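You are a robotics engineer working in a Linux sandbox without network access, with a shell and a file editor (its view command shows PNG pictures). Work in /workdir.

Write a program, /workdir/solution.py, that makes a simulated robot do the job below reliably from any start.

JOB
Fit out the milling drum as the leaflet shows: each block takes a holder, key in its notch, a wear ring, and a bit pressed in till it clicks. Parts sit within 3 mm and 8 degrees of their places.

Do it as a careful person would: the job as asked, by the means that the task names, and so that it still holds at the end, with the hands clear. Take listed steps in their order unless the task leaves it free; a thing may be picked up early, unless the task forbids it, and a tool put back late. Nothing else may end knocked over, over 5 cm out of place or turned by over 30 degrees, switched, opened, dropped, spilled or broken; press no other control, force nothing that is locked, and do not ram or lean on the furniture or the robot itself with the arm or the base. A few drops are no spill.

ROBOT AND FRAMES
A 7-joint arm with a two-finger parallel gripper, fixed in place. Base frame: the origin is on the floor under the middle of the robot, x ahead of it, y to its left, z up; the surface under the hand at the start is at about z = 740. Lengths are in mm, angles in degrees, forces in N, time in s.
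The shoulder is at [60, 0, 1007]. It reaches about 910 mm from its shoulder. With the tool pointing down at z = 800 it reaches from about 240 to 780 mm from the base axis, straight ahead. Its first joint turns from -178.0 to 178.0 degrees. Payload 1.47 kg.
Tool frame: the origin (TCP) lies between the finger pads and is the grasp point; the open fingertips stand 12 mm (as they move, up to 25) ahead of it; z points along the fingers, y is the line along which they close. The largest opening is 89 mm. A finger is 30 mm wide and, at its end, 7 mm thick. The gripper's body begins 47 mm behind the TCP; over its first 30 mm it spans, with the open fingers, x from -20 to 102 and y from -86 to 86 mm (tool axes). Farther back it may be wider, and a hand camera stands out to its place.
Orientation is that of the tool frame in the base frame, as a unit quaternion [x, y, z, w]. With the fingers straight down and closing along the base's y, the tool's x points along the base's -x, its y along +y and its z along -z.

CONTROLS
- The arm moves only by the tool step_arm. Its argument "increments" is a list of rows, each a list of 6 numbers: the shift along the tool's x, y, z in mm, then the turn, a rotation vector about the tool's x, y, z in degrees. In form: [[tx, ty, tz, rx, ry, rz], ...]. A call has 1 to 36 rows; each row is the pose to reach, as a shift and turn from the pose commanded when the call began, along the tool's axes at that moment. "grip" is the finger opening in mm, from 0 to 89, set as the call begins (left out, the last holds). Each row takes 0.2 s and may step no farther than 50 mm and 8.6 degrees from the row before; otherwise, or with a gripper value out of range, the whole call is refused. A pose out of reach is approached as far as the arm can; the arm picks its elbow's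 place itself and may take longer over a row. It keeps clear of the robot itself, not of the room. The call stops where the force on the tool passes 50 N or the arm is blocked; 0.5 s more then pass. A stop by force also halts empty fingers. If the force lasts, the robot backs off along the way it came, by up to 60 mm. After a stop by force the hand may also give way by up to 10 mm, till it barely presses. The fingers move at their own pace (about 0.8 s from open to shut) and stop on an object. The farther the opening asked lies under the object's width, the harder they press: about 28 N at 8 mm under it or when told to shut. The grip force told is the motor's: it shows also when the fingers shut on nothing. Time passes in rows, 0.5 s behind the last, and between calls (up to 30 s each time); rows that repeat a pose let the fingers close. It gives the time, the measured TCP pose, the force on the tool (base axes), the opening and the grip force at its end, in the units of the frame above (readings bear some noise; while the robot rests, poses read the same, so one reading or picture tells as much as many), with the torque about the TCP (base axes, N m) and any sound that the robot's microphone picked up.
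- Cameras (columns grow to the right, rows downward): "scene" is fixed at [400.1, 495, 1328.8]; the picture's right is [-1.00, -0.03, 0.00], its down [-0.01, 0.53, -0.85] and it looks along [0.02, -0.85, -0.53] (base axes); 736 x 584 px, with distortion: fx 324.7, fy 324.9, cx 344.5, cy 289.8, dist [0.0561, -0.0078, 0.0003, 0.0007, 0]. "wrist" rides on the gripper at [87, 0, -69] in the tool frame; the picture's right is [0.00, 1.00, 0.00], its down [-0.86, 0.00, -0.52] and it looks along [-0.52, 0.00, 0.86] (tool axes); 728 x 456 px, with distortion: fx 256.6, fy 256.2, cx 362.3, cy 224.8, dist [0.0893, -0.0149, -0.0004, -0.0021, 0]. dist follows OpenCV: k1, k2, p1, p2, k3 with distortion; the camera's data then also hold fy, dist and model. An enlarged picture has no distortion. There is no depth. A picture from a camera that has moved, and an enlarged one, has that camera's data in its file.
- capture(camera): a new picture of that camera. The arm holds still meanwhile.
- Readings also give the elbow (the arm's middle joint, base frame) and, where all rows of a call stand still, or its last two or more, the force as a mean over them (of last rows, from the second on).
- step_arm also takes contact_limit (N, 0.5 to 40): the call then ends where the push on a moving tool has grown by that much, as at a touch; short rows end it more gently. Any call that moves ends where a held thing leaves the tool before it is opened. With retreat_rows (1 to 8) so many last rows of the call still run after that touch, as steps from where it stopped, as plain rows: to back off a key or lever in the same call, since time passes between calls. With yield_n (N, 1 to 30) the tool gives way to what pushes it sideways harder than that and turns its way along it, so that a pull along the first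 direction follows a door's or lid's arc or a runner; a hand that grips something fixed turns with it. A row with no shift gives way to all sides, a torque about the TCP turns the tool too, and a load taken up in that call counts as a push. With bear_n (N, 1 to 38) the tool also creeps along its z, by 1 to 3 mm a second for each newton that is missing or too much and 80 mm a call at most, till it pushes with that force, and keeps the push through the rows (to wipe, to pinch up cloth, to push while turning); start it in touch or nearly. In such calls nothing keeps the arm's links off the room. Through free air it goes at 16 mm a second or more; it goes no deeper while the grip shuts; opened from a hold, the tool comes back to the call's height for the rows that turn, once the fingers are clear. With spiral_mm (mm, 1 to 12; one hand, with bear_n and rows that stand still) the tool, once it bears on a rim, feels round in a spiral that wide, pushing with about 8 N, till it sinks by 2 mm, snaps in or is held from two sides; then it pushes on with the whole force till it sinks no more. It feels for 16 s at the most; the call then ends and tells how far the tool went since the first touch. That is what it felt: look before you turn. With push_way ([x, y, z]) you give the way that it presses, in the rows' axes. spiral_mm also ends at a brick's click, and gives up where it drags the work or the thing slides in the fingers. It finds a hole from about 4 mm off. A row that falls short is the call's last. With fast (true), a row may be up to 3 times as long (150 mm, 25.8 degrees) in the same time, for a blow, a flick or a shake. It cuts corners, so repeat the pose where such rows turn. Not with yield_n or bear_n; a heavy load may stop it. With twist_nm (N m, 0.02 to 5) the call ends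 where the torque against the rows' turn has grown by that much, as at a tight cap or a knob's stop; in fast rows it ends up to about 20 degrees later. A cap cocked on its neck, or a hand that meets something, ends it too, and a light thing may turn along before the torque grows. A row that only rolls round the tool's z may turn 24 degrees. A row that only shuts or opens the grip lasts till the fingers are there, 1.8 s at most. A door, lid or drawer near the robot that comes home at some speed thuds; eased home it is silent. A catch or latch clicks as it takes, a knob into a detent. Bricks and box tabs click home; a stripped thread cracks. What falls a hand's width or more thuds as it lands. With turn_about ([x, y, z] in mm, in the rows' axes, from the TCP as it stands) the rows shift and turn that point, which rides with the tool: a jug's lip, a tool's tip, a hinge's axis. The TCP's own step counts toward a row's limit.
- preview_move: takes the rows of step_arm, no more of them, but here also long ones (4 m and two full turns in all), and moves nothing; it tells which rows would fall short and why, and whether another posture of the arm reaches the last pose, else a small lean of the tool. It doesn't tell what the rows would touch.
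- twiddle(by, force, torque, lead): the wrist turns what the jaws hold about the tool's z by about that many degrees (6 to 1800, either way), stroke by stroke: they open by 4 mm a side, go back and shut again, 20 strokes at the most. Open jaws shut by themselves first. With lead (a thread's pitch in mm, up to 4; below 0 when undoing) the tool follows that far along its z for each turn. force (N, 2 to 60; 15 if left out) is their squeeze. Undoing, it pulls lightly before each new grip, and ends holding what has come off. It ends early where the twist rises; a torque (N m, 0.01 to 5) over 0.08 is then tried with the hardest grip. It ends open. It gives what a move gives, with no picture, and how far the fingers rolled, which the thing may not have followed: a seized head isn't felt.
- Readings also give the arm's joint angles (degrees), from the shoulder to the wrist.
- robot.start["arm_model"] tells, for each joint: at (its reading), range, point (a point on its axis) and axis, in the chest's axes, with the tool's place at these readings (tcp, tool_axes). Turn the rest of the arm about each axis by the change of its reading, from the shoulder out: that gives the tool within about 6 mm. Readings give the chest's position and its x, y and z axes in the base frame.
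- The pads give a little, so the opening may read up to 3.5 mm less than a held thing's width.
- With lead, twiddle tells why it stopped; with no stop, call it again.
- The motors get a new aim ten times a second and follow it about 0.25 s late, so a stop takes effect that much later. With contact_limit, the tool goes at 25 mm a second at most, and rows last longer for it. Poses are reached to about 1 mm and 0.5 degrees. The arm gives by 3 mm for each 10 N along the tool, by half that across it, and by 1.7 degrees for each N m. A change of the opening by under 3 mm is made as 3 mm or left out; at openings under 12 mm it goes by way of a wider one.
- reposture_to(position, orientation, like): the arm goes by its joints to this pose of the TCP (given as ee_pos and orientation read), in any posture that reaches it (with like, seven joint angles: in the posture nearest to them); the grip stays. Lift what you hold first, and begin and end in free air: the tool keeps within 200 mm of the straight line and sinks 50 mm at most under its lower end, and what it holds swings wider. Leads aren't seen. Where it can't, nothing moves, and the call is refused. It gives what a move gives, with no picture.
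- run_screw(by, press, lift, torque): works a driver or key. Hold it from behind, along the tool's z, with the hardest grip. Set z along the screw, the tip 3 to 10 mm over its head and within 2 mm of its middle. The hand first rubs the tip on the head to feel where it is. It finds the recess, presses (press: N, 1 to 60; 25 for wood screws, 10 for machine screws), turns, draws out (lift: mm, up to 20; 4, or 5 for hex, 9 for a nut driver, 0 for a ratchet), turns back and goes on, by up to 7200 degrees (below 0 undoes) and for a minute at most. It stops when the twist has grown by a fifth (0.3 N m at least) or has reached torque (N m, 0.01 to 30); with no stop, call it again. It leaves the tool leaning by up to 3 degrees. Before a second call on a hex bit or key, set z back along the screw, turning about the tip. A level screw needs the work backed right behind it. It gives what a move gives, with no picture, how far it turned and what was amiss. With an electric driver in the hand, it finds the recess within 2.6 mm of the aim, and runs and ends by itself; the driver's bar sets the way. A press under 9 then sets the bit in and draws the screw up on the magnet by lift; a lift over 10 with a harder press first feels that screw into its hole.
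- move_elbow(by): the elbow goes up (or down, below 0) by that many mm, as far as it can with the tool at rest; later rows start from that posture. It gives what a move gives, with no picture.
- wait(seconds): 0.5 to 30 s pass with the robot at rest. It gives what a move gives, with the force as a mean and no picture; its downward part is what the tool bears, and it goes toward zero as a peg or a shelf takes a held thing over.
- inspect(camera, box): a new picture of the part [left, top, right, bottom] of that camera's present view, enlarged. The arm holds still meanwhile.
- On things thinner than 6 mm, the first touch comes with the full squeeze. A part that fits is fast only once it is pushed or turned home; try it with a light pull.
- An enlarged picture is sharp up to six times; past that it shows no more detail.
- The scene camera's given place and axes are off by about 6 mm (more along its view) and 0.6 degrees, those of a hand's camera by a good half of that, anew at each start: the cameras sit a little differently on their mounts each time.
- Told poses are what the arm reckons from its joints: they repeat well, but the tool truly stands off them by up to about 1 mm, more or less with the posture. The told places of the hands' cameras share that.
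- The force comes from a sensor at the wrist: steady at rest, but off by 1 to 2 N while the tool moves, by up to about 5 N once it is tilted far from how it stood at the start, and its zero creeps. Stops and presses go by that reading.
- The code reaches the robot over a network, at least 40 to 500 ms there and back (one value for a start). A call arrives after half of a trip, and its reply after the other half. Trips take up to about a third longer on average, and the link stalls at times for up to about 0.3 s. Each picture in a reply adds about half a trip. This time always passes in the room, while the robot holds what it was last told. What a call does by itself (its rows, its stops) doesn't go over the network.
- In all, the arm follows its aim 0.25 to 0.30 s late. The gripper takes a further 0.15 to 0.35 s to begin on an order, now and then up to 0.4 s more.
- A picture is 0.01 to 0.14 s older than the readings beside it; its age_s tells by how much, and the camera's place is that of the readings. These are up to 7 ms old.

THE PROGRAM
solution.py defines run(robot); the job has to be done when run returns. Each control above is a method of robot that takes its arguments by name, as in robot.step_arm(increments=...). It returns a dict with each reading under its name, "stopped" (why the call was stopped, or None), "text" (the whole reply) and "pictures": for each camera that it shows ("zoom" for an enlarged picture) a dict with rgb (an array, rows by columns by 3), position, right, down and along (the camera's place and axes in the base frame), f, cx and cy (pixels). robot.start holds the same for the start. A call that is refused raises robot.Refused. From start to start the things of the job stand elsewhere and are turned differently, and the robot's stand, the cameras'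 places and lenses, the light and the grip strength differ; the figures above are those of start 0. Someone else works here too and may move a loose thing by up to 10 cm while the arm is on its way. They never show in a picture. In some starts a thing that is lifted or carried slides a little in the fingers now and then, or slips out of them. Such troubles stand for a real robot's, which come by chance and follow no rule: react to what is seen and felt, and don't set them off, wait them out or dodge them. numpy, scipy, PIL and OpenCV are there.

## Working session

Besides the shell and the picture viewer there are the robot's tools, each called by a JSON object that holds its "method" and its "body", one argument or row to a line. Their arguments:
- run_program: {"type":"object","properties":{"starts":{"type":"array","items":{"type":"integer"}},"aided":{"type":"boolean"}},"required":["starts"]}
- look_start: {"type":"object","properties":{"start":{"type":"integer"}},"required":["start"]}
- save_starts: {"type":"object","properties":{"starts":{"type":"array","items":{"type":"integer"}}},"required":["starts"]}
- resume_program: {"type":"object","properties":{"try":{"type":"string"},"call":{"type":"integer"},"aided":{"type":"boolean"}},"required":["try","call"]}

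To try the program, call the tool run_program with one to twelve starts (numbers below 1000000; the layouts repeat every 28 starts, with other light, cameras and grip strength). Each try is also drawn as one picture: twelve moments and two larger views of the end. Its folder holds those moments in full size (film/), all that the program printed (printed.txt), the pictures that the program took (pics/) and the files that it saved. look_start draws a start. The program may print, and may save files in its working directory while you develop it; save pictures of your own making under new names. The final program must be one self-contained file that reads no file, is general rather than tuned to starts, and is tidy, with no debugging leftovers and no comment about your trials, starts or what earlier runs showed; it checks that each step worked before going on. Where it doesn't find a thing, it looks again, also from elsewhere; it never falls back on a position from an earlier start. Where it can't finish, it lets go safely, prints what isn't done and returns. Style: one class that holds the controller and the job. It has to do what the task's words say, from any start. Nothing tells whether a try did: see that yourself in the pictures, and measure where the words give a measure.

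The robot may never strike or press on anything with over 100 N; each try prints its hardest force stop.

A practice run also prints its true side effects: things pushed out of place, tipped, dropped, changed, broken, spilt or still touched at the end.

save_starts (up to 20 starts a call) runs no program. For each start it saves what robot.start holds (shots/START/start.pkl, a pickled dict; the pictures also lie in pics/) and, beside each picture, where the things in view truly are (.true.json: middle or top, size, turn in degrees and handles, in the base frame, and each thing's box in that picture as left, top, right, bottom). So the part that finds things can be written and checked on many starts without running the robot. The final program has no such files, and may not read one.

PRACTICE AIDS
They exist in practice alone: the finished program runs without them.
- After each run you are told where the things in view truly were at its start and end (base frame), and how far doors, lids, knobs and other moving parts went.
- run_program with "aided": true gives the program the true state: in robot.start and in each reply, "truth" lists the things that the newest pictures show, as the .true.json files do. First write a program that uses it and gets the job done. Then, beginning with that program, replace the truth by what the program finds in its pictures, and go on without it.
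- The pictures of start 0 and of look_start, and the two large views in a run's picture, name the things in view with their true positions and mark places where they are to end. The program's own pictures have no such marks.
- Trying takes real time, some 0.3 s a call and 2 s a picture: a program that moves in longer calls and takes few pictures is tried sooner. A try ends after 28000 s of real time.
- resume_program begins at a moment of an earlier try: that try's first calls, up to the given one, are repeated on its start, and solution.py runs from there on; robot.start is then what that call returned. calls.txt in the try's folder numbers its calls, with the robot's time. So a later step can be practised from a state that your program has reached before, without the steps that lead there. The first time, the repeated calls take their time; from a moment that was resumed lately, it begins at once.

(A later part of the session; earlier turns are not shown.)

```bash
cd /workdir/dev; cat p3_cam.py p4_move.py
```

```text
    # ------------------------------------------------------------ pictures

    def view(self, picture, on_hand=True):
        """A picture with its camera, and with the hand as it stood when it was taken."""
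        told = frame(picture['position'], picture['along'], picture['right'])
        lab = cv2.cvtColor(picture['rgb'].astype(np.float32) / 255, cv2.COLOR_RGB2Lab)
        return SimpleNamespace(
            rgb=picture['rgb'], lab=cv2.GaussianBlur(lab, (0, 0), 0.8) * np.float32([1, 1.3, 1.3]),
            told=told, camera=told @ self.mount if on_hand else told, lens=picture,
            tool=self.tool, maps=None,
            hand=placed(self.tool, [solid(c) for c, _ in hand_pieces(self.opening)[:IN_VIEW]]))

    @staticmethod
    def pixels(camera, lens, points):
        """Where points show in a picture; far outside it if they are out of the lens's field."""
        p = (points - camera[:3, 3]) @ camera[:3, :3]
        depth = np.maximum(p[..., 2], 1e-3)
        x, y = p[..., 0] / depth, p[..., 1] / depth
        r2 = x * x + y * y
        if 'dist' in lens:
            k1, k2, p1, p2, k3 = lens['dist']
            gain = 1 + r2 * (k1 + r2 * (k2 + r2 * k3))
            x, y = (x * gain + 2 * p1 * x * y + p2 * (r2 + 2 * x * x),
                    y * gain + 2 * p2 * x * y + p1 * (r2 + 2 * y * y))
        out = np.stack([lens['cx'] + lens['f'] * x, lens['cy'] + lens.get('fy', lens['f']) * y], -1)
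        out[r2 > 4] = -1000
        return out.astype(np.float32)

    def sample(self, view, image, points, outside=np.nan):
        """The image's values where the points show."""
        at = self.pixels(view.camera, view.lens, points).reshape(-1, 2)
        count = len(at)
        at = np.pad(at, ((0, -count % 512), (0, 0))).reshape(-1, 512, 2)
        values = cv2.remap(image, at, None, cv2.INTER_LINEAR, borderValue=(outside,) * 4)
        return values.reshape(-1, *image.shape[2:])[:count].reshape(
            points.shape[:-1] + image.shape[2:])

    @staticmethod
    def in_sight(view, points, solids, shrink=0.5):
        """Which of the points no solid hides."""
        eye = view.camera[:3, 3]
        return first_hit(eye, unit(points - eye), solids, shrink) > np.linalg.norm(
            points - eye, axis=1)

    def photograph(self, points):
        """An enlarged wrist picture that holds these points."""
        at = self.pixels(self.tool @ WRIST_CAMERA @ self.mount, self.lens, points)
        size = np.array(self.lens['rgb'].shape[1::-1])
        low, high = np.clip(at.min(0), 0, size), np.clip(at.max(0), 0, size)
        half = size / 2 * np.clip(((high - low) / size).max(), 1 / 6, 1)
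        middle = np.clip((low + high) / 2, half, size - half)
        area = np.r_[middle - half, middle + half].round().astype(int).tolist()
        return self.view(self.robot.inspect(camera='wrist', box=area)['pictures']['zoom'])

    # ------------------------------------------------------------ fitting models to edges

    def seek(self, view, edges, reach):
        """Looks across each model edge for the picture's edge, up to `reach` mm to either side.

        Returns the directions looked along, how far off the edges lie, and how clear they are.
        """
        points, tangents = edges[:, :3], edges[:, 3:]
        rays = points - view.camera[:3, 3]
        across = unit(np.cross(rays, tangents))
        pixel = np.median(rays @ view.camera[:3, 2]) / view.lens['f']
        reach = max(reach, 2 * pixel)
        count = int(np.clip(reach / (0.6 * pixel), 4, 24))
        step = reach / count
        offsets = np.arange(-count - 2, count + 3) * step
        probes = (points[:, None, None] + offsets[:, None, None] * across[:, None, None]
                  + np.array([-1, 0, 1])[:, None] * max(0.7, 1.5 * pixel) * tangents[:, None, None])
        colour = self.sample(view, view.lab, probes).mean(2)
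        change = np.linalg.norm(colour[:, 2:] - colour[:, :-2], axis=2) / min(1, step / pixel)
        inside = np.isfinite(change[:, count + 1])
        change = np.nan_to_num(change)
        before, here, after = change[:, :-2], change[:, 1:-1], change[:, 2:]
        offsets = offsets[2:-2]
        merit = (np.sqrt(here) * ((here > before) & (here >= after))
                 * np.exp(-1.2 * (offsets / reach) ** 2))
        best = np.arange(len(edges)), merit.argmax(1)
        bend = np.minimum(before[best] - 2 * here[best] + after[best], -1e-6)
        shift = offsets[best[1]] + step * np.clip((before[best] - after[best]) / (2 * bend), -1, 1)
        clear = soft(here[best], 3.5, 2.5) * (merit[best] > 0)
        return SimpleNamespace(points=points[inside], across=across[inside], shift=shift[inside],
                               clear=clear[inside], inside=inside, pixel=pixel, reach=reach)

    @staticmethod
    def robust_step(J, shift, clear, scale, stiffness, pull):
        """The parameter change that best explains the shifts, with little heed to stray ones."""
        change = np.zeros(J.shape[1])
        for widen in (3, 2, 1.4, 1, 1):
            weight = clear / (1 + ((shift - J @ change) / (scale * widen)) ** 2) ** 2
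            change = np.linalg.solve((J.T * weight) @ J + np.diag(stiffness + 1e-2),
                                     (J.T * weight) @ shift + stiffness * pull)
        return change

    def fit(self, T, model, views, reaches, stiffness=0.0, anchor=None, calibrate=False):
        """Refines a pose till the edges that model(T, view) gives lie on the pictures' edges.

        `stiffness` ties the pose to the anchor pose (at first, to itself), in its own axes.
        With `calibrate`, the wrist camera's mount is refined too.
        """
        anchor = T if anchor is None else anchor
        stiffness = np.broadcast_to(stiffness, 6)
        if calibrate:
            stiffness = np.r_[stiffness, 0.05, 0.05, 0.05, 4, 4, 4]
        for reach in reaches:
            rows, found = [], []
            for view in views:
                edges = model(T, view)
                if len(edges):
                    e = self.seek(view, edges, reach)
                    rows.append(np.hstack([
                        sign * np.hstack([e.across @ F[:3, :3], np.radians(
                            np.cross(e.points - F[:3, 3], e.across)) @ F[:3, :3]])
                        for sign, F in [(1, T), (-1, view.camera)][:1 + calibrate]]))
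                    found.append(np.c_[e.shift, e.clear, np.full(len(e.shift), e.reach / 3)])
            if not rows:
                break
            pull = np.concatenate([np.r_[D[:3, 3], turn_of(D)] for D in [
                inverse(T) @ anchor, inverse(self.mount)][:1 + calibrate]])
            change = self.robust_step(np.vstack(rows), *np.vstack(found).T, stiffness, pull)
            T = T @ pose(change[:3], change[3:6])
            if calibrate:
                self.mount = self.mount @ pose(change[6:9], change[9:])
                for view in views:
                    view.camera = view.told @ self.mount
        return T

    def agreement(self, T, model, views, slack=0.7):
        """The share of a model's visible edges that the pictures bear out."""
        marks = [np.zeros(8)]
        for view in views:
            edges = model(T, view)
            if len(edges):
                e = self.seek(view, edges, 2 * slack)
                marks.append(e.clear * np.exp(-0.5 * (e.shift / max(slack, 0.7 * e.pixel)) ** 2))
        return np.concatenate(marks).mean()

    def best_fit(self, starts, model, views, reaches, stiffness=0.0):
        """The best of the fits from several starting poses, with its agreement."""
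        rough = [self.fit(T, model, views, reaches[:2], stiffness) for T in starts]
        rough.sort(key=lambda T: -self.agreement(T, model, views, reaches[1] / 4))
        fits = [self.fit(T, model, views, reaches[1:], stiffness) for T in rough[:4]]
        marks = [self.agreement(T, model, views) for T in fits]
        return fits[np.argmax(marks)], max(marks)

    # ------------------------------------------------------------ finding the drum

    def drum_edges(self, T, view):
        edges = moved(T, np.vstack([moved(block, BLOCK_FACE) for block in BLOCKS]))
        return edges[self.in_sight(view, edges[:, :3], view.hand + placed(T, DRUM), 1.0)]

    def spot_drum(self, views):
        """The drum's rough pose from its row of yellow blocks, and how well that matches."""
        pitch = 5.0
        axis = np.arange(-1000, 1000, pitch)
        plane = np.stack([*np.meshgrid(axis, axis), np.full((len(axis),) * 2, self.bench + 100)], -1)
        layers = []
        for view in views:
            r, g, b = np.moveaxis(np.log(view.rgb.astype(np.float32) + 8), -1, 0)
            yellow = soft(g - b, 0.8, 0.15) * soft(r - g, 0.55, -0.1) * soft(g, 4.0, 0.2)
            layers.append(self.sample(view, yellow, plane))
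        seen = np.isfinite(layers)
        yellow = (np.nansum(layers, 0) / np.maximum(seen.sum(0), 1)).astype(np.float32)
        yellow[np.abs(np.linalg.norm(plane[..., :2], axis=-1) - 600) > 400] = 0
        local = plane[160:241, 160:241] * (1, 1, 0)
        best = 0, None
        for yaw in range(0, 360, 4):
            back = apply(spin(Z, -yaw), local)
            template = sum((np.abs(back - apply(T, (0, 0, -25)) * (1, 1, 0)) < (40, 30, 1)).all(-1)
                           for T in BLOCKS).astype(np.float32)
            template = template / template.sum() - 1.5 / template.size
            match = cv2.filter2D(yellow, -1, template)
            match[angle(plane * (1, 1, 0), level(yaw)) > 60] = 0
            at = np.unravel_index(match.argmax(), match.shape)
            if match[at] > best[0]:
                best = match[at], pose(plane[at] - 100 * Z, Z * yaw)
        return best

    # ------------------------------------------------------------ getting about

    def obstacles(self, *ignored):
        """All that the hand has to keep clear of, but for the bench and the ignored things."""
        solids = [] if self.drum is None else placed(self.drum, DRUM + STORES)
        for thing in self.things:
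            if thing is not self.held and not any(thing is other for other in ignored):
                solids += placed(thing.pose, SHAPES[thing.kind] + SHAPES['key'] * thing.keyed)
        return solids

    def hand_points(self, opening, coarse=1.0):
        return np.vstack([skin(c, pitch * coarse) for c, pitch in hand_pieces(opening)])

    def moving_points(self):
        """Points on the hand and on what it holds, in the tool frame."""
        held = [] if self.held is None else [apply(self.held.in_hand, SURFACE[self.held.kind])]
        return np.vstack([self.hand_points(self.opening, 2)] + held)

    def room(self, poses, points, solids, most=30.0):
        """For each tool pose, how far these points of the tool stay from solids and bench."""
        world = apply(poses, points)
        return np.minimum(gap(world, solids, most), world[..., 2] - self.bench).min(-1)

    def raised(self, T, height, like):
        """The pose lifted to this height and drawn in as far as the arm needs, with its joints."""
        out = unit((T[:3, 3] - self.shoulder) * (1, 1, 0))
        lift = Z * max(0, height - T[2, 3])
        poses = pose(lift - np.outer([0, 30, 60, 100, 150, -40, -80], out)) @ T
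        joints, strain = self.postures(poses, like)
        best = np.argmin(strain + 0.3 * np.arange(len(poses)))
        return (poses[best], joints[best]) if np.isfinite(strain[best]) else None

    def route(self, goal, like, floor):
        """The lowest clear way to the goal: the pose to rise to, and the joints to cross over to."""
        points, solids = self.moving_points(), self.obstacles()
        ends = self.room(np.array([self.tool, goal]), points, solids)
        lowest = max(floor, min(self.tool[2, 3], goal[2, 3]))
        if self.held is None and self.offset(goal) > 120:
            lowest = max(lowest, self.bench + 140)
        best = -np.inf, None
        for height in np.arange(lowest, max(lowest, self.bench + 420) + 1, 30):
            up, down = self.raised(self.tool, height, self.joints), self.raised(goal, height, like)
            if up is None or down is None:
                continue
            count = int(np.abs(down[1] - up[1]).max() / 3) + 2
            legs = [pose(np.outer(np.linspace(0, 1, 9), top[:3, 3] - T[:3, 3])) @ T
                    for T, top in ((self.tool, up[0]), (goal, down[0]))]
            path = np.concatenate(legs + [self.forward(np.linspace(up[1], down[1], count))[0]])
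            near = np.linalg.norm(path[:, None, :3, 3] - [self.tool[:3, 3], goal[:3, 3]], axis=2)
            wanted = np.minimum(25, (np.minimum(ends, 25) - 3 + 0.12 * near).min(1))
            spare = (self.room(path, points, solids) - wanted).min()
            if spare > best[0]:
                best = spare, (up[0], down[1])
            if spare >= 0:
                break
        return best[1] if best[0] > -8 else None

    def swing(self, joints):
        """Turns the joints evenly to these angles, in hops so short that each goes straight."""
        count = int((np.abs(joints - self.joints) / [50, 35, 50, 50, 70, 60, 120]).max()) + 1
        hops = np.linspace(self.joints, joints, count + 1)[1:]
        for hop, T in zip(hops, self.forward(hops)[0]):
            try:
                stopped = self.read(self.robot.reposture_to(
                    position=T[:3, 3].tolist(), like=hop.tolist(),
                    orientation=Rotation.from_matrix(T[:3, :3]).as_quat().tolist()))['stopped']
            except self.robot.Refused:
                stopped = self.follow(self.forward(np.linspace(self.joints, hop, 8)[1:])[0])
                stopped = stopped or (self.offset(T) > 10 and 'the arm is in its own way')
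            if stopped:
                return stopped
        return None

    def travel(self, goal, floor=0.0, then=None):
        """Takes the hand to a pose in free air, in the posture that suits the pose after it."""
        then = goal if then is None else then
        way = self.route(goal, self.postures(then[None])[0][0], floor)
        stopped = 'no clear way'
        if way is not None:
            top, joints = way
            stopped = self.offset(top) > 3 and self.follow([top])
            stopped = stopped or self.swing(joints)
        for _ in range(2):
            if not stopped and self.offset(goal) > 3:
                stopped = self.follow([goal])
        if self.offset(goal) > 5:
            self.mishaps.append(then)
            self.note('short', inverse(goal) @ self.tool, self.joints.round())
            raise Trouble(f"the arm didn't get where it was sent ({stopped or 'out of reach'})")

    # ------------------------------------------------------------ the first look round

    def aimed(self, target, distance, way, side):
        """The tool pose from which the wrist camera looks straight at the target."""
        T = frame((0, 0, 0), way, side)
        return pose(target - apply(T @ WRIST_CAMERA, Z * distance)) @ T

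    def overhead(self, spot, half=250.0, height=490.0):
        """A picture of this patch of the bench from above it, or as near to that as the arm gets."""
        out = (spot - self.shoulder) * (1, 1, 0)
        distance, out = np.linalg.norm(out), unit(out)
        reach = np.clip(distance, 370, 700)
        eye = self.shoulder * (1, 1, 0) + out * reach + Z * (self.bench + height)
        lean = np.degrees(np.arctan2(distance - reach, height)) + 16
        self.travel(self.aimed(eye, 0, np.tan(np.radians(lean)) * out - Z, out),
                    eye[2] - 160)
        left = np.cross(Z, out)
        return self.photograph(spot * (1, 1, 0) + Z * self.bench
                               + half * np.array([out, -out, left, -left]))

    def find_drum(self):
        """Finds the drum, and calibrates the wrist camera on the faces of its blocks."""
        match, guess = self.spot_drum([self.view(self.robot.start['pictures']['scene'], False)])
        spots = [guess[:3, 3]] if match > 0.05 else []
        spots += [self.shoulder + 520 * level(heading(self.tool[:3, 3] - self.shoulder) + a)
                  for a in (0, -40, 40, -80, 80)]
        for spot in spots:
            views = [self.overhead(spot)]
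            match, guess = self.spot_drum(views)
            if match < 0.2:
                continue
            starts = [guess @ pose((x, y, 0), Z * yaw)
                      for x, y, yaw in product((-10, 0, 10), (-10, 0, 10), (-4, 0, 4))]
            T, mark = self.best_fit(starts, self.drum_edges, views, (10, 7, 5, 4, 3),
                                    [0, 0, 0.05, 1e4, 1e4, 0])
            if mark > 0.55:
                self.drum = T
                break
        else:
            raise Trouble("didn't find the drum")
        faces = apply(self.drum, np.vstack([moved(T, BLOCK_FACE)[:, :3] for T in BLOCKS]))
        middle, axes = faces.mean(0), self.drum[:3, :3]
        for way, side in (((0.6, 0, -1), X), ((0.2, 0.15, -1), Y), ((0, 0, -1), X),
                          ((0.2, -0.15, -1), -Y)):
            poses = np.array([self.aimed(middle, distance, axes @ way, axes @ side)
                              for distance in range(300, 460, 20)])
            usable = np.isfinite(self.postures(poses)[1]) & (poses[:, 2, 3] > self.bench + 315)
            if usable.any():
                self.travel(poses[usable.argmax()], self.bench + 315)
                views.append(self.photograph(middle + 1.1 * (faces - middle)))
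        self.calibrate(views, faces)
        self.bench = self.drum[2, 3]
        return views

    def calibrate(self, views, faces):
        """Solves for the camera's mount and the drum's pose from several pictures of it."""
        local = apply(inverse(self.drum), faces[::10])
        seen = []
        for view in views:
            starts = [pose(view.camera[:3, :2] @ shift) @ self.drum
                      for shift in product((-12, -6, 0, 6, 12), repeat=2)]
            T, mark = self.best_fit(starts, self.drum_edges, [view], (6, 4, 3, 2, 1.5),
                                    [0, 0, 0.05, 300, 300, 30])
            if mark > 0.55:
                seen.append((view, apply(inverse(view.camera) @ T, local)))
        if len(seen) < 3:
            raise Trouble("couldn't make out the drum's blocks")

        def unpack(x):
            return pose(x[:3], x[3:6]), self.drum @ pose(x[6:9], Z * x[9])

        def misses(x):
            mount, drum = unpack(x)
            return np.concatenate([x[:6] * [0.2, 0.2, 0.2, 2, 2, 2]] + [
                (apply(view.told @ mount, points) - apply(drum, local)).ravel()
                for view, points in seen])

        self.mount, self.drum = unpack(least_squares(misses, np.zeros(10)).x)
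        for view in views:
            view.camera = view.told @ self.mount
        self.drum = self.fit(self.drum, self.drum_edges, [view for view, _ in seen],
                             (3, 2, 1.5, 1, 1), [0, 0, 0, 1e4, 1e4, 0], calibrate=True)

    def survey(self, near=None):
        """Pictures of the bench or a patch of it, so close that each spot shows in several."""
        if near is not None:
            x, y, _ = apply(inverse(self.drum), near)
            spots = [(np.clip(x + a, -130, 260), y + b, 0)
                     for a, b in ((-90, -110), (90, -110), (90, 110), (-90, 110))]
            return [self.overhead(spot, 230, 440) for spot in apply(self.drum, spots)]
        spots = apply(self.drum, [(x, way * y, 0) for x, way in ((-70, 1), (170, -1))
                                  for y in (-460, -230, 0, 230, 460)])
        return [self.overhead(spot) for spot in spots]

    def close_look(self, spot, count=3, half=65.0, facing=None):
        """Pictures of what lies about this spot, from near by and from different sides, or from
        the side that a given direction faces."""
        out = unit((spot - self.shoulder) * (1, 1, 0))
        solids = self.obstacles()
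        poses, costs = [], []
        for tilt, bearing, distance, dip in product((15, 35, 55), range(0, 360, 45),
                                                    (200, 270, 350), (0, 22)):
            way = level(heading(out) + bearing) * np.tan(np.radians(tilt)) - Z
            camera = frame(spot - distance * unit(way), way, np.cross(out, Z)) @ spin(X, -dip)
            poses.append(camera @ inverse(WRIST_CAMERA))
            costs.append(distance / 100 + abs(tilt - 30) / 30)
        poses = np.array(poses)
        ways = apply(poses, WRIST_CAMERA[:3, 3:].T)[:, 0] - spot
        costs = np.array(costs) + self.postures(poses)[1] + np.maximum(0, poses[:, 2, 2] + 0.6) * 5
        costs[self.room(poses, self.hand_points(self.opening, 2), solids) < 22] = np.inf
        beyond = [s for s in solids if gap(spot[None], [s])[0] > 12]
        costs[first_hit(spot, unit(ways), beyond) < np.linalg.norm(ways, axis=1)] += 3
        if facing is not None:
            costs += angle(ways, facing) / 12
        views, misses = [], 0
        while len(views) < count and np.isfinite(costs.min()):
            best = costs.argmin()
            costs += 5 * np.maximum(0, 1 - angle(ways, ways[best]) / 55)
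            costs[best] = np.inf
            try:
                self.travel(poses[best])
            except Trouble:
                misses += 1
                if misses > 2:
                    raise
                continue
            views.append(self.photograph(spot + half * np.vstack([np.eye(3), -np.eye(3)])))
        return views
```

```bash
cd /workdir/dev; cat p5_find.py
```

```text
    # ------------------------------------------------------------ finding the loose things

    @staticmethod
    def outline(kind, eye, keyed=False):
        """A thing's edges in its own frame, as far as it doesn't hide them from this place."""
        edges = [EDGES[kind]] + [KEY_EDGES] * keyed
        for piece in PROFILES.get(kind, ()):
            for (r0, z0), (r1, z1) in zip(piece, piece[1:]):
                side = (r0 + (r1 - r0) * (eye[2] - z0) / (z1 - z0)) / (np.hypot(*eye[:2]) + 1e-6)
                if z1 - z0 > 4 and abs(side) < 0.97 and kind != 'ring':
                    edges += [line(r0 * out + Z * z0, r1 * out + Z * z1, int((z1 - z0) / 4) + 1)
                              for out in level(heading(eye) + np.degrees(np.arccos(side)) * np.array([1, -1]))]
        edges = np.vstack(edges)
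        rays = edges[:, :3] - eye
        return edges[first_hit(eye, unit(rays), SHAPES[kind] + SHAPES['key'] * keyed, 0.25)
                     > np.linalg.norm(rays, axis=1)]

    def model(self, kind, near, *ignored, keyed=False):
        """The function that gives the visible edges of such a thing, if it lies about there."""
        others = [s for s in self.obstacles(*ignored)
                  if np.linalg.norm(s.middle - near) < s.radius + 200]

        def edges(T, view):
            found = moved(T, self.outline(kind, apply(inverse(T), view.camera[:3, 3]), keyed))
            return found[self.in_sight(view, found[:, :3], view.hand + others, 1.0)]
        return edges

    def settled(self, kind, T):
        """The pose, raised as far as needed for the thing not to sink into the bench."""
        lowest = min(apply(T, s.corners)[:, 2].min() for s in SHAPES[kind])
        return pose(Z * max(0, self.bench - lowest)) @ T

    def add(self, kind, T):
        thing = SimpleNamespace(kind=kind, pose=self.settled(kind, T), keyed=False, examined=False, block=None)
        self.things.append(thing)
        return thing

    def forget(self, *things):
        self.things = [t for t in self.things if not any(t is other for other in things)]

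    def loose(self, *kinds):
        return [t for t in self.things if t.kind in kinds and t.block is None]

    def missing(self, kind):
        return len(BLOCKS) - sum(t.kind == kind for t in self.things)

    def grid(self, pitch, heights):
        """Points over the bench, as an array by height, x and y of the drum's frame."""
        z, x, y = np.meshgrid(heights, np.arange(BENCH_X[0] - 50, BENCH_X[1], pitch),
                              np.arange(*BENCH_Y, pitch), indexing='ij')
        return apply(self.drum, np.stack([x, y, z], -1)).astype(np.float32)

    def rays(self, view, step=4):
        """The directions of every so many pixels of an enlarged picture."""
        rows, columns = np.indices(view.rgb.shape[:2])[:, step // 2::step, step // 2::step] - 0.5
        lens = view.lens
        return unit(np.stack([columns - lens['cx'], rows - lens['cy'], 0 * rows + lens['f']], -1)
                    @ view.camera[:3, :3].T)

    def depth(self, view, solids):
        """For each pixel, the distance of the nearest of these solids, with their rims widened."""
        ways = self.rays(view)
        far = first_hit(view.camera[:3, 3], ways.reshape(-1, 3), solids).reshape(ways.shape[:2])
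        far = ndimage.minimum_filter(np.minimum(far, 5000), 2).astype(np.float32)
        return cv2.resize(far, view.rgb.shape[1::-1], interpolation=cv2.INTER_NEAREST)

    def on_bench(self, view):
        """Which pixels look at the bench top."""
        ways, eye = self.rays(view), view.camera[:3, 3]
        spots = eye + ways * ((self.bench - eye[2]) / np.minimum(ways[..., 2:], -1e-3))
        x, y, _ = np.moveaxis(apply(inverse(self.drum), spots), -1, 0)
        inside = (x > BENCH_X[0] + 4) & (x < BENCH_X[1]) & (y > BENCH_Y[0]) & (y < BENCH_Y[1])
        return cv2.resize(inside.astype(np.uint8), view.rgb.shape[1::-1],
                          interpolation=cv2.INTER_NEAREST) > 0

    def tones(self, view):
        """How much brighter and how much bluer than the bench's wood each pixel is (logarithms)."""
        tone = np.log(cv2.GaussianBlur(view.rgb.astype(np.float32), (0, 0), 1.0) + 6)
        bare = self.on_bench(view) & (self.depth(view, view.hand + self.obstacles()) > 4000)
        warm = bare & (tone[..., 0] - tone[..., 2] > 0.4)
        if warm.mean() > 0.1 or self.wood is None:
            self.wood = np.median(tone[warm if warm.any() else bare], axis=0)
        tone -= self.wood
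        return tone[..., 1], tone[..., 2] - tone[..., 0]

    def edge_layer(self, views, height, pitch=2.0):
        """The pictures' edges laid onto a level plane and averaged, as doubled-angle vectors."""
        plane = self.grid(pitch, [height])[0]
        total, count = np.zeros(plane.shape[:2], np.complex64), np.zeros(plane.shape[:2])
        for view in views:
            lab = self.sample(view, cv2.GaussianBlur(view.lab, (0, 0), 0.7), plane)
            slope = np.gradient(lab, axis=0) + 1j * np.gradient(lab, axis=1)
            doubled = (slope ** 2).sum(-1)
            doubled *= 1 / (np.abs(doubled) + 4)
            hidden = self.sample(view, self.depth(view, view.hand + self.obstacles()), plane)
            seen = np.isfinite(doubled) & (
                hidden > np.linalg.norm(plane - view.camera[:3, 3], axis=-1) - 5)
            total[seen] += doubled[seen]
            count += seen
        return plane, total / (count + 0.3)

    @staticmethod
    def match_edges(layer, edges, pitch=2.0):
        """How well these level edges match the layer, for each place of their origin."""
        half = int(np.abs(edges[:, :2]).max() / pitch) + 3
        kernel = np.zeros((2 * half + 1,) * 2, np.complex64)
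        np.add.at(kernel, tuple((edges[:, :2] / pitch).round().astype(int).T + half),
                  -(edges[:, 3] + 1j * edges[:, 4]) ** 2 / len(edges))
        return sum(cv2.filter2D(part(layer).astype(np.float32), -1, part(kernel).copy(),
                                borderType=cv2.BORDER_CONSTANT) for part in (np.real, np.imag))

    def nearest_views(self, views, spot, count=4):
        """The pictures that show this spot best."""
        def cost(view):
            at = self.pixels(view.camera, view.lens, spot[None])[0]
            outside = (at < 10).any() or (at > np.array(view.rgb.shape[1::-1]) - 10).any()
            hidden = not self.in_sight(view, spot[None] + 8 * Z, view.hand + placed(self.drum, DRUM))
            return np.linalg.norm(view.camera[:3, 3] - spot) + 1e4 * (outside or hidden)
        return [view for view in sorted(views, key=cost)[:count] if cost(view) < 1e4]

    def find_leaflet(self, views):
        plane = self.grid(5, [2])[0]
        layers = []
        for view in views:
            bright, blue = self.tones(view)
            layers.append(self.sample(view, soft(bright, 0.05, 0.1) * soft(blue, 0.3, 0.1), plane))
        white = (np.nansum(layers, 0) / np.maximum(np.isfinite(layers).sum(0), 1)).astype(np.float32)
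        local = np.stack([*np.mgrid[-260:261:5, -260:261:5], np.zeros((105, 105))], -1)
        best = 0.15, None
        for yaw in range(-40, 41, 2):
            x, y, _ = np.moveaxis(apply(spin(Z, -yaw), local), -1, 0)
            band = (np.abs(x) < 25) & (np.abs(y) < 250)
            template = band * np.where((x > 0) & (np.abs(y) < 210), 1, -1) / (band.sum() * 0.42)
            match = cv2.filter2D(white, -1, template.astype(np.float32), borderType=cv2.BORDER_CONSTANT)
            at = np.unravel_index(match.argmax(), match.shape)
            if match[at] > best[0]:
                best = match[at], frame(plane[at] - 2 * Z, Z, self.drum[:3, :3] @ level(yaw))
        if best[1] is not None:
            self.add('leaflet', self.fit(best[1], self.model('leaflet', best[1][:3, 3]), views,
                                         (10, 7, 4, 3), [0, 0, 1e3, 1e5, 1e5, 0]))

    def find_stand(self, kind, views):
        height = STANDS[kind][1]
        plane, layer = self.edge_layer(views, height)
        matches = np.array([self.match_edges(layer, moved(spin(Z, yaw), EDGES[kind]))
                            for yaw in range(0, 90, 2)])
        turn, *at = np.unravel_index(matches.argmax(), matches.shape)
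        T = frame(plane[tuple(at)] - Z * height, Z, self.drum[:3, :3] @ level(2 * turn))
        model, views = self.model(kind, T[:3, 3]), self.nearest_views(views, plane[tuple(at)])
        T = self.fit(T, model, views, (4, 3, 2), [0, 0, 1, 1e4, 1e4, 0])
        if self.agreement(T, model, views) > 0.4:
            self.add(kind, T)

    def find_rings(self, views, heights):
        rims = np.vstack([circle(r, 0, 3 * int(r)) for r, _ in RIMS['ring']])
        for height in heights:
            if not self.missing('ring'):
                break
            plane, layer = self.edge_layer(views, height)
            match = self.match_edges(layer, rims)
            peaks = np.argwhere((match == ndimage.maximum_filter(match, 11)) & (match > 0.14))
            for at in sorted(map(tuple, peaks), key=lambda at: -match[at])[:8]:
                if self.missing('ring'):
                    self.try_part('ring', [pose(plane[at] - 10 * Z)], views)

    def evidence(self, views, points):
        """For each point, how the pictures speak for a holder, a bit's head or steel there (to 1)."""
        pro, con = np.zeros((2, *points.shape[:-1], 3), np.float32)
        known = self.obstacles()
        for view in views:
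            bright, blue = self.tones(view)
            far = self.depth(view, view.hand + known)
            grey, paint = soft(blue, 0.3, 0.1), soft(blue, 1.05, 0.15)
            dark = soft(bright, -0.85, -0.15)
            like = np.dstack([np.maximum(dark, grey * soft(bright, 0.1, -0.1)) * (1 - paint), paint,
                              np.maximum(dark, grey) * (1 - paint)])
            plain = (far > 4000) & self.on_bench(view)
            telling = np.dstack([np.maximum(plain, 0.3 * dark),
                                 np.maximum(far > 4000, soft(bright, -0.1, 0.15)), plain])
            like, telling, far = (self.sample(view, image.astype(np.float32), points, 0.0)
                                  for image in (like, like * telling, far))
            seen = (far > np.linalg.norm(points - view.camera[:3, 3], axis=-1))[..., None]
            pro += seen * telling
            con += seen * (1 - like)
        return (pro - 1.5 * con) / (pro + con + 0.5)

    def find_bodies(self, views):
        """Finds holders and bits where the pictures agree on dark or on blue matter."""
        pitch = 5.0
        points = self.grid(pitch, np.arange(2, 175, pitch))
        score = self.evidence(views, points)
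        to_cell = pose(-points[0, 0, 0] @ self.drum[:3, :3]) @ frame(0 * Z, Z, X)
        to_cell[:3, :3] = self.drum[:3, :3].T
        for kind, channel in (('bit', 1), ('holder', 0)):
            blob = ndimage.uniform_filter(score[..., channel], 6 if kind == 'holder' else 5)
            for _ in range(10):
                at = np.unravel_index(blob.argmax(), blob.shape)
                if not self.missing(kind) or blob[at] < 0.05:
                    break
                thing = self.try_part(kind, self.guesses(kind, points[at], score, to_cell, pitch), views)
                blob[np.linalg.norm(points - points[at], axis=-1) < 24] = -1
                if thing:
                    taken = gap(points, placed(thing.pose, SHAPES[kind]))
                    blob[taken < 14] = -1
                    score[taken < 1] = -1

    def guesses(self, kind, spot, score, to_cell, pitch):
        """The poses about this spot in which such a part best fills the space that speaks for it."""
        if kind == 'holder':
            probes = [(barrel((18, 39), (18, 56), (18, 73))[::3], 0, 1.0),
                      (barrel((10, 4), (10, 18))[::4], 0, 0.6)]
            centre = 56
        else:
            probes = [(barrel((15, 47), (14, 62), (7, 78))[::3], 1, 1.0),
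                      (barrel((6, 4), (6, 18), (6, 32))[::4], 2, 0.6)]
            centre = 59
        ways = np.vstack([np.sin(np.radians(tilt)) * level(np.linspace(0, 360, count, False))
                          + np.cos(np.radians(tilt)) * Z for tilt, count in (
            (0, 1), (20, 8), (45, 14), (70, 20), (90, 24), (110, 20), (135, 14), (160, 8), (180, 1))])
        shifts = box(*[np.arange(-10, 11, 5)] * 2, np.arange(-20, 21, 5))
        found = []
        for way in ways:
            T = frame(spot - centre * way, way, (0.3, 0.7, 0.1))
            marks = -0.05 * np.maximum(0, self.bench - 3 - apply(T, SURFACE[kind])[:, 2].min()
                                       - shifts[:, 2])
            for probe, channel, weight in probes:
                cells = (apply(to_cell, apply(T, probe) + shifts[:, None]) / pitch).reshape(-1, 3)
                marks += weight * ndimage.map_coordinates(
                    score[..., channel], cells.T[[2, 0, 1]], order=1, mode='nearest'
                ).reshape(len(shifts), -1).mean(1)
            found.append((marks.max(), pose(shifts[marks.argmax()]) @ T))
        starts = []
        for _, T in sorted(found, key=lambda entry: -entry[0]):
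            if len(starts) < 7 and all(angle(T[:3, 2], S[:3, 2]) > 22 for S in starts):
                starts.append(T)
        upright = [T for _, T in (found[0], found[-1])]
        return starts + upright

    def second_thoughts(self, kind, T, model, views):
        """The best fit of a part in about this place, be it shifted, reversed or standing."""
        if kind == 'ring':
            starts = [T @ pose(Z * z, way * tilt) for z in (-5, 0, 5)
                      for way, tilt in [(Z, 0)] + list(product(level(np.arange(0, 360, 60)), [18]))]
        else:
            spot = apply(T, Z * MIDDLE[kind])
            starts = [frame(spot + shift - MIDDLE[kind] * way, way, (0.3, 0.7, 0.1))
                      for way in (T[:3, 2], -T[:3, 2], Z, -Z)
                      for shift in 8 * np.vstack([0 * Z, np.eye(3), -np.eye(3)])]
        return self.best_fit(starts, model, views, (6, 4, 4, 3, 2, 2), [0, 0, 0, 0, 0, 1])

    def try_part(self, kind, starts, views):
        """Fits such a part from these poses, and keeps it if the pictures bear it out."""
        spot = apply(starts[0], Z * MIDDLE[kind])
        views = self.nearest_views(views, spot)
        if len(views) < 2:
            return None
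        model = self.model(kind, spot)
        if kind == 'ring':
            T, mark = self.best_fit(starts, model, views, (3, 2.5, 2), [0, 0, 0.2, 1, 1, 1])
        else:
            T, mark = self.best_fit(starts, model, views, (8, 6, 5, 4, 3, 2, 2), [0, 0, 0, 0, 0, 1])
        if 0.25 < mark < GOOD:
            T, mark = self.second_thoughts(kind, T, model, views)
        inside = apply(T, SURFACE[kind] * (0.6, 0.6, 1))
        clash = np.minimum(gap(inside, self.obstacles()), inside[:, 2] - self.bench).min()
        self.note('try', kind, mark, clash)
        return self.add(kind, T) if mark > SURE and clash > -5 else None

    def find_key(self, thing, views, rolls=np.arange(0, 360, 3)):
        """Turns a holder's frame to where its key shows; returns by how much that place leads."""
        poses = thing.pose @ spin(Z, rolls)
        others = self.obstacles(thing)
        marks = np.zeros(len(rolls))
        for view in views:
            edges, owner = [], []
            for k, T in enumerate(poses):
                eye = apply(inverse(T), view.camera[:3, 3])
                rays = KEY_EDGES[:, :3] - eye
                shown = first_hit(eye, unit(rays), SHAPES['holder'] + SHAPES['key'],
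                                  0.25) > np.linalg.norm(rays, axis=1)
                edges.append(moved(T, KEY_EDGES[shown]))
                owner += [k] * shown.sum()
            edges = np.vstack(edges)
            shown = self.in_sight(view, edges[:, :3], view.hand + others, 1.0)
            if shown.any():
                e = self.seek(view, edges[shown], 1.6)
                np.add.at(marks, np.array(owner)[shown][e.inside],
                          e.clear * np.exp(-0.5 * (e.shift / 0.8) ** 2) - 0.3)
        best = marks.argmax()
        thing.pose = poses[best]
        return marks[best] - marks[np.abs(wrap(rolls - rolls[best])) > 35].max(initial=0)

    def note(self, *a):
        pass

    def find_things(self, views):
        """Adds those things to the known ones that are missing and that the pictures show."""
        if not self.loose('leaflet'):
            self.find_leaflet(views)
        for kind in STANDS:
            if not self.loose(kind):
                self.find_stand(kind, views)
        if self.missing('holder') or self.missing('bit'):
            self.find_bodies(views)
        self.find_rings(views, (10, 20, 46, 50))
```

```bash
cd /workdir/dev; cat p6_plan.py p8_job.py
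```

```text
    # ------------------------------------------------------------ planning

    def seat(self, kind, block):
        return self.drum @ BLOCKS[block] @ pose(Z * SEAT[kind])

    def rate(self, tools, widths, ways, solids, depth=55.0):
        """What it costs to bring the opened hand to each of these poses from `depth` mm along its
        way; infinite where the arm can't get there or the hand has no room."""
        shape = tools.shape[:-2]
        ways = np.broadcast_to(ways, shape + (3,)).reshape(-1, 3)
        widths = np.broadcast_to(widths, shape).ravel().round()
        tools = tools.reshape(-1, 4, 4)
        corners = np.vstack([c for c, _ in hand_pieces(widths.max())])
        live = np.flatnonzero((tools[:, 2, 2] < -0.2)
                              & (apply(tools, corners)[..., 2].min(1) > self.bench - 3))
        costs = np.full(len(tools), np.inf)
        if len(live):
            joints, strain = self.postures(tools[live])
            costs[live] = strain + self.postures(pose(depth * ways[live]) @ tools[live], joints)[1]
            elbow, wrist = np.moveaxis(self.forward(joints)[1][:, [3, 5], None], 1, 0)
            forearm = wrist + np.linspace(0, 1, 8)[:, None] * (elbow - wrist)
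            costs[live[gap(forearm, solids, 70).min(1) < 65]] = np.inf
        for width in np.unique(widths):
            points = self.hand_points(width + 8)
            margin = np.where(points[:, 2] < -35, 6.0, 0.0)
            for back in (0, 0.2 * depth, 0.55 * depth, depth):
                live = np.flatnonzero(np.isfinite(costs) & (widths == width))
                if len(live):
                    world = apply(pose(back * ways[live]) @ tools[live], points)
                    room = (gap(world, solids, 16) - margin).min(1)
                    above = (world[..., 2] - self.bench - margin).min(1)
                    costs[live] += np.where((room < 0.5) | (above < 0.9), np.inf,
                                            0.8 / (1 + np.maximum(room, 0) / 2) ** 1.5)
        for failed in self.mishaps:
            costs += 3 * ((np.linalg.norm(tools[:, :3, 3] - failed[:3, 3], axis=1) < 15)
                          & (angle(tools[:, :3, 2], failed[:3, 2]) < 20)
                          & (np.abs(tools[:, :3, 1] @ failed[:3, 1]) > 0.93))
        return costs.reshape(shape)

    def covered(self, thing, ignored=()):
        """Whether another loose part lies on this one."""
        others = [s for t in self.loose(*PARTS) if not any(t is o for o in (thing, *ignored))
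                  for s in placed(t.pose, SHAPES[t.kind])]
        body = apply(thing.pose, np.vstack([SURFACE[thing.kind], EDGES[thing.kind][:, :3]]))
        return gap(body + np.multiply.outer([8, 16, 28], Z)[:, None], others).min() < -3

    def picks(self, thing, at=None, ignored=()):
        """The grips on a part, with what it costs to take it by each where it lies."""
        T = thing.pose if at is None else at
        poses, widths, costs = grips(thing.kind, heading(T[2, :3]) if abs(T[2, 2]) < 0.9 else 0)
        if at is None and self.covered(thing, ignored):
            return poses, widths, costs + np.inf
        tools = T @ poses
        costs = costs + self.rate(tools, widths, way_out(tools), self.obstacles(thing, *ignored))
        return poses, widths, costs + 1.5 * np.abs(tools[..., 2, 1])

    def fittings(self, thing, block, poses, widths):
        """For each of these grips, the cheapest pose of the part in its seat, and its cost."""
        seat = self.seat(thing.kind, block)
        seats = seat @ spin(Z, [0] if thing.kind == 'holder' else np.arange(0, 360, 15))
        short = overhang(thing.kind, poses)
        tools = pose(np.outer(short, seat[:3, 2]))[:, None] @ seats @ poses[:, None]
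        costs = self.rate(tools, widths[:, None], seat[:3, 2], self.obstacles(thing))
        return seats[costs.argmin(1)], costs.min(1) + np.where(short < RETAINED, short / 6, np.inf)

    def direct_plan(self, thing, block, picks):
        """The cheapest way to take a part and fit it with one grip."""
        poses, widths, costs = picks
        if thing.kind == 'holder':
            chosen = np.isfinite(costs)
        else:
            chosen = np.isfinite(costs) & (np.arange(costs.shape[1]) == costs.argmin(1)[:, None])
        if not chosen.any():
            return NO_PLAN
        seats, more = self.fittings(thing, block, poses[chosen], widths[chosen])
        best = np.argmin(costs[chosen] + more)
        return SimpleNamespace(cost=(costs[chosen] + more)[best], grip=poses[chosen][best],
                               width=widths[chosen][best], goal=seats[best], thing=thing, act='fit')

    def free_spots(self, thing, count=5):
        """Open places on the bench within easy reach, with a cost for each."""
        spots = self.grid(20, [0])[0].reshape(-1, 3).astype(float)
        edge = apply(inverse(self.drum), spots)[:, 0] - BENCH_X[0]
        room = np.min([gap(spots + Z * z, self.obstacles(thing), 120) for z in (5, 35)], 0)
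        distance = np.linalg.norm((spots - self.shoulder)[:, :2], axis=1)
        costs = ((120 - room) / 25 + np.maximum(0, 150 - edge) / 40 + np.abs(distance - 450) / 120
                 + np.linalg.norm(spots - thing.pose[:3, 3], axis=1) / 400)
        costs[(edge < 70) | (room < 45)] = np.inf
        found = []
        while len(found) < count and np.isfinite(costs.min()):
            found.append((spots[costs.argmin()], costs.min()))
            costs[np.linalg.norm(spots - found[-1][0], axis=1) < 90] = np.inf
        return found

    def rests(self, thing, spot, grip):
        """The poses in which a part held by this grip can be put down there, with their costs."""
        bearings = heading(spot - self.shoulder) + np.arange(0, 360, 30)
        found = [(pose(spot, Z * bearing), 6.0 * (thing.kind == 'bit')) for bearing in bearings]
        if thing.kind != 'ring':
            up = -grip[:3, 2] * (1, 1, 0)
            for bearing in bearings[3:10]:
                T = frame(spot, level(bearing), Z) @ spin(Z, -heading(up)) @ pose(-Z * MIDDLE[thing.kind])
                lowest = apply(T, np.vstack([SURFACE[thing.kind]] + [KEY] * thing.keyed))[:, 2].min()
                found.append((pose(Z * (self.bench - lowest)) @ T, 3.0 * (thing.kind == 'holder')
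                              + angle(level(bearing), self.shoulder - spot) / 90))
        return found

    def regrip_plan(self, thing, block, picks):
        """The cheapest way to put a part down in the open, so that it can be fitted from there."""
        poses, widths, costs = picks
        rolls = costs.argmin(1)
        styles = [k for k in np.argsort(costs.min(1))[:14] if np.isfinite(costs[k].min())]
        options = [SimpleNamespace(cost=costs[k, rolls[k]] + spot_cost + rest_cost, goal=T, thing=thing, act='shift',
                                   grip=poses[k, rolls[k]], width=widths[k, rolls[k]])
                   for spot, spot_cost in self.free_spots(thing) for k in styles
                   for T, rest_cost in self.rests(thing, spot, poses[k, rolls[k]])]
        if options:
            tools = np.array([o.goal @ o.grip for o in options])
            more = self.rate(tools, np.array([o.width for o in options]), way_out(tools),
                             self.obstacles(thing))
            for option, cost in zip(options, more):
                option.cost += cost
        best = []
        for option in sorted(options, key=lambda o: o.cost):
            if len(best) < 4 and np.isfinite(option.cost) and all(
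                    np.abs(o.goal - option.goal)[:3, 2:].max() > 0.1 for o in best):
                best.append(option)
        for option in best if block is not None else ():
            option.cost += min(15, self.direct_plan(thing, block, self.picks(thing, option.goal)).cost)
        return min(best, key=lambda o: o.cost, default=NO_PLAN)

    def put_down_plan(self):
        """The cheapest way to be rid of the held part, as it now sits in the fingers."""
        thing = self.held
        thing.pose = self.tool @ thing.in_hand
        grip = inverse(thing.in_hand)[None, None]
        return self.regrip_plan(thing, None, (grip, np.full((1, 1), self.opening), np.zeros((1, 1))))

    def hooks(self, ring):
        """The poses in which a corner of the shut fingers dips 6 mm into a ring's hole."""
        turns = np.array([spin(level(bearing), tilt) @ spin(Z, roll) @ spin(Y, 180) for tilt, bearing, roll
                          in product((18, 28, 40), range(0, 360, 30), range(0, 360, 30))])
        tips = apply(turns, skin(box((-15.5, 15.5), (-7.5, 7.5), fingertip(0) - np.array([12, 0])), 1.5))
        lowest = tips[..., 2].min(1, keepdims=True)
        dipped = np.where((tips[..., 2] < lowest + 6)[..., None], tips[..., :2], np.nan)
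        centre = (np.nanmin(dipped, 1) + np.nanmax(dipped, 1)) / 2
        fits = np.nanmax(np.linalg.norm(dipped - centre[:, None], axis=2), 1) < 12.5
        return (pose(self.middle(ring) - Z - np.c_[centre, lowest]) @ turns)[fits]

    def pushes(self, thing):
        """The ways to shove a ring or a lying part: poses of the shut fingers, with directions."""
        T = thing.pose
        if self.covered(thing) or (abs(T[2, 2]) < 0.8) == (thing.kind == 'ring'):
            return []
        if thing.kind == 'ring':
            return [(self.hooks(thing), level(np.arange(0, 360, 20)))]
        radius, shank = PROFILES[thing.kind][0][-1]
        length, axis = PROFILES[thing.kind][-1][-1][1], unit(T[:3, 2] * (1, 1, 0))
        leans = pose(turn=box((-15, 0, 15), (-20, 0, 20), [0])) @ pose(-Z * fingertip(0))
        found = []
        for along, up, way in ((shank, radius + 2.5, axis), (0, -6, axis), (length, -8, -axis)):
            spot, side = apply(T, Z * along) + Z * up, np.cross(Z, way)
            tools = [frame(spot - back * way + aside * side, -Z, x) @ leans for aside in (-5, 0, 5)
                     for back, x in ((13, side), (13, -side), (19, way), (19, -way))]
            found.append((np.concatenate(tools), level(heading(way) + np.array([-15, 0, 15]))))
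        return found

    def shove_plan(self, thing):
        """The cheapest way to shove a part out of a tight spot."""
        T, solids = thing.pose, self.obstacles(thing)
        body = apply(T, np.vstack([SURFACE[thing.kind], EDGES[thing.kind][:, :3]]))
        best = NO_PLAN
        for tools, ways in self.pushes(thing):
            first = (self.rate(tools, 0, Z, solids if thing.kind == 'ring' else self.obstacles())
                     + angle(tools[:, :3, 2], -Z) / 30)
            few = [k for k in np.argsort(first)[:10] if first[k] < np.inf]
            for way, length in product(ways, (25, 45)) if few else ():
                room = gap(body + np.linspace(0, length, 8)[:, None, None] * way, solids, 40).min(1)
                end = pose(way * length) @ T
                edge = apply(inverse(self.drum) @ end, Z * MIDDLE[thing.kind])[0] - BENCH_X[0]
                if room.min() < min(room[0], 0) - 1.5 or edge < 45:
                    continue
                path = pose(np.outer((length / 2, length + 5), way))[:, None] @ tools[few]
                costs = first[few] + length / 45 - room[-1] / 20 + self.rate(path, 0, Z, solids).mean(0)
                if costs.min() < best.cost:
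                    cost = costs.min() + min(12, self.picks(thing, end)[2].min())
                    if cost < best.cost:
                        best = SimpleNamespace(cost=cost, thing=thing, act='shove', way=way, length=length,
                                               grip=inverse(T) @ tools[few][costs.argmin()])
        return best

    def clearing_plan(self, thing):
        """A plan that takes a loose part away from one that it keeps the fingers from."""
        def distance(other):
            return gap(apply(thing.pose, SURFACE[thing.kind]), placed(other.pose, SHAPES[other.kind]), 90).min()

        near = sorted((t for t in self.loose(*PARTS) if t is not thing and distance(t) < 80), key=distance)
        for other in near:
            if self.covered(thing) or np.isfinite(self.picks(thing, ignored=[other])[2]).any():
                plan = self.regrip_plan(other, None, self.picks(other))
                return plan if plan.cost < np.inf else self.shove_plan(other)
        return NO_PLAN

    def choose(self, kind, block):
        """The next thing to do so that this block gets a part of this kind."""
        parts = sorted(self.loose(kind), key=lambda t: (
            not t.examined, np.linalg.norm(t.pose[:3, 3] - self.seat(kind, block)[:3, 3])))
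        picks, plans = [], []
        for thing in parts:
            picks.append(self.picks(thing))
            plans.append(self.direct_plan(thing, block, picks[-1]))
            if plans[-1].cost < 2.5 + thing.examined:
                return plans[-1]
        if cheapest(plans).cost > 7:
            plans += [self.regrip_plan(thing, block, p) for thing, p in zip(parts, picks)]
        if cheapest(plans).cost == np.inf:
            plans = [planner(thing) for planner in (self.shove_plan, self.clearing_plan) for thing in parts]
        if cheapest(plans).cost == np.inf:
            raise Lost(f'found no way to take a {kind}', parts[0])
        return cheapest(plans)

    # ------------------------------------------------------------ the job

    def fitted(self, kind, block):
        return next((t for t in self.things if t.kind == kind and t.block == block), None)

    def done(self, kind, block):
        thing = self.fitted(kind, block)
        return thing is not None and thing.home

    def check_fitted(self, things):
        """Looks closely at these parts to learn whether they sit in their seats."""
        seats = [self.seat(thing.kind, thing.block) for thing in things]
        middles = np.array([apply(seat, Z * MIDDLE[t.kind]) for t, seat in zip(things, seats)])
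        views = self.close_look(middles.mean(0), 2, 35 + 30 * len(things))
        for thing, seat, middle in zip(things, seats, middles):
            model = self.model(thing.kind, middle, thing)
            starts = [thing.pose, *seat @ pose(np.outer(np.arange(0, TRAVEL[thing.kind], 4), Z))]
            T, mark = self.best_fit(starts, model, views, (3, 2.5, 2, 1.5, 1), [0.5, 0.5, 0.1, 1, 1, 1])
            if mark < GOOD and thing.kind == 'ring':
                T, mark = self.second_thoughts('ring', seat, model, views)
            x, y, z = (apply(T, Z * MIDDLE[thing.kind]) - middle) @ seat[:3, :3]
            tilt = angle(T[:3, 2], seat[:3, 2])
            self.note('check', thing.kind, thing.block, mark, np.round([x, y, z], 1), tilt)
            if mark < FAINT:
                raise Lost(f"the {thing.kind} isn't in its seat", thing)
            thing.pose, thing.home = T, np.hypot(x, y) < 3.5 and z < 2.5 and tilt < 6
            if not thing.home:
                # A bit has to be pressed on: pulling at it would lift its holder out.
                thing.block = thing.block if thing.kind == 'bit' else None
                raise Trouble(f"the {thing.kind} doesn't sit right")

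    def check_drum(self):
        """Looks over the topmost fitted part of each block, two blocks at a time."""
        for pair in ((3, 2), (1, 0)):
            stacks = [[self.fitted(kind, block) for kind in PARTS if self.fitted(kind, block)]
                      for block in pair]
            tops = [stack[-1] for stack in stacks if stack and stack[-1].home]
            if tops:
                self.check_fitted(tops)

    def look_round(self, near=None):
        """Looks for the parts that are missing: first about this spot, then all over the bench."""
        if near is not None:
            self.find_things(self.survey(near))
        if near is None or any(self.missing(kind) for kind in PARTS):
            views = self.survey()
            self.forget(*self.loose(*SHAPES))
            self.find_things(views)
        self.note('found', [self.missing(kind) for kind in PARTS])

    def advance(self, kind, block):
        """Takes the next step towards this block's part of this kind."""
        if self.fitted(kind, block):
            return self.press(self.fitted(kind, block))
        if not self.loose(kind):
            self.look_round()
            raise Trouble(f'had to look for a {kind}')
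        plan = self.choose(kind, block)
        if not plan.thing.examined:
            return self.examine(plan.thing)
        self.note('plan', plan)
        if plan.act == 'shove':
            return self.shove(plan)
        self.take(plan)
        return self.fit_held(plan, block) if plan.act == 'fit' else self.put_down(plan)

    def free_hand(self):
        """Puts the held part down in the open, by feel, however it hangs in the fingers."""
        plan = self.put_down_plan()
        if plan.cost < np.inf:
            goal = plan.goal @ plan.grip
        else:
            spots = self.free_spots(self.held)
            if not spots:
                raise Trouble('found no open place on the bench')
            goal = frame(spots[0][0] + 40 * Z, -Z, spots[0][0] - self.shoulder)
        self.travel(pose(Z * 100) @ goal, self.bench + 320, goal)
        self.lower(pose(Z * (self.bench - goal[2, 3])) @ goal)

    def recover(self, trouble):
        """Gets back to an empty hand and to known places for all things."""
        for _ in range(3):
            print(f'Setback: {trouble}.')
            try:
                if isinstance(trouble, Lost):
                    spot = self.middle(trouble.thing)
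                    self.forget(trouble.thing)
                    self.look_round(spot)
                    if spot[2] > self.bench + 70:
                        self.sound_up_to = None
                elif self.held is not None:
                    self.free_hand()
                return
            except Trouble as further:
                trouble = further
        raise trouble

    def next_job(self):
        """The kind of part and the block that are next in the leaflet's order, if any is left."""
        for stage, kind in enumerate(PARTS):
            blocks = [block for block in range(len(BLOCKS)) if self.setbacks[kind][block] < 6
                      and not self.done(kind, block) and all(self.done(k, block) for k in PARTS[:stage])]
            if blocks:
                return kind, min(blocks, key=lambda block: self.setbacks[kind][block] // 3)
        return 'end', None

    def fit_all(self):
        """Works till the drum is done, and looks it over between stages and after a fall."""
        for _ in range(160):
            kind, block = self.next_job()
            self.checkpoint(f'{kind} {block}')
            try:
                if self.sound_up_to != kind:
                    self.check_drum()
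                    self.sound_up_to = kind
                if block is None:
                    return
                self.advance(kind, block)
            except Trouble as trouble:
                if block is not None:
                    self.setbacks[kind][block] += 1
                self.recover(trouble)

    def withdraw(self):
        """Lets go of what is still held where it touches down, and lifts the open hand clear."""
        if self.held is not None:
            self.lower(pose(Z * (self.bench - self.tool[2, 3])) @ self.tool)
        top = self.raised(self.tool, self.bench + 340, self.joints)
        self.follow([pose(Z * 60) @ self.tool if top is None else top[0]])
        self.set_grip(89)

    def checkpoint(self, *a):
        pass

    def work(self):
        try:
            if self.drum is None:
                views = self.find_drum()
                self.find_things(self.survey() + views[1:])
                self.note('found', [self.missing(kind) for kind in PARTS])
            self.fit_all()
        except (Trouble, self.robot.Refused) as trouble:
            print(f'Giving up: {trouble}.')
        with suppress(Trouble, self.robot.Refused):
            self.withdraw()
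        undone = [f'the {kind} of block {block + 1}' for kind in PARTS
                  for block in range(len(BLOCKS)) if not self.done(kind, block)]
        print('Not done: ' + ', '.join(undone) + '.' if undone else 'The drum is fitted out.')
```

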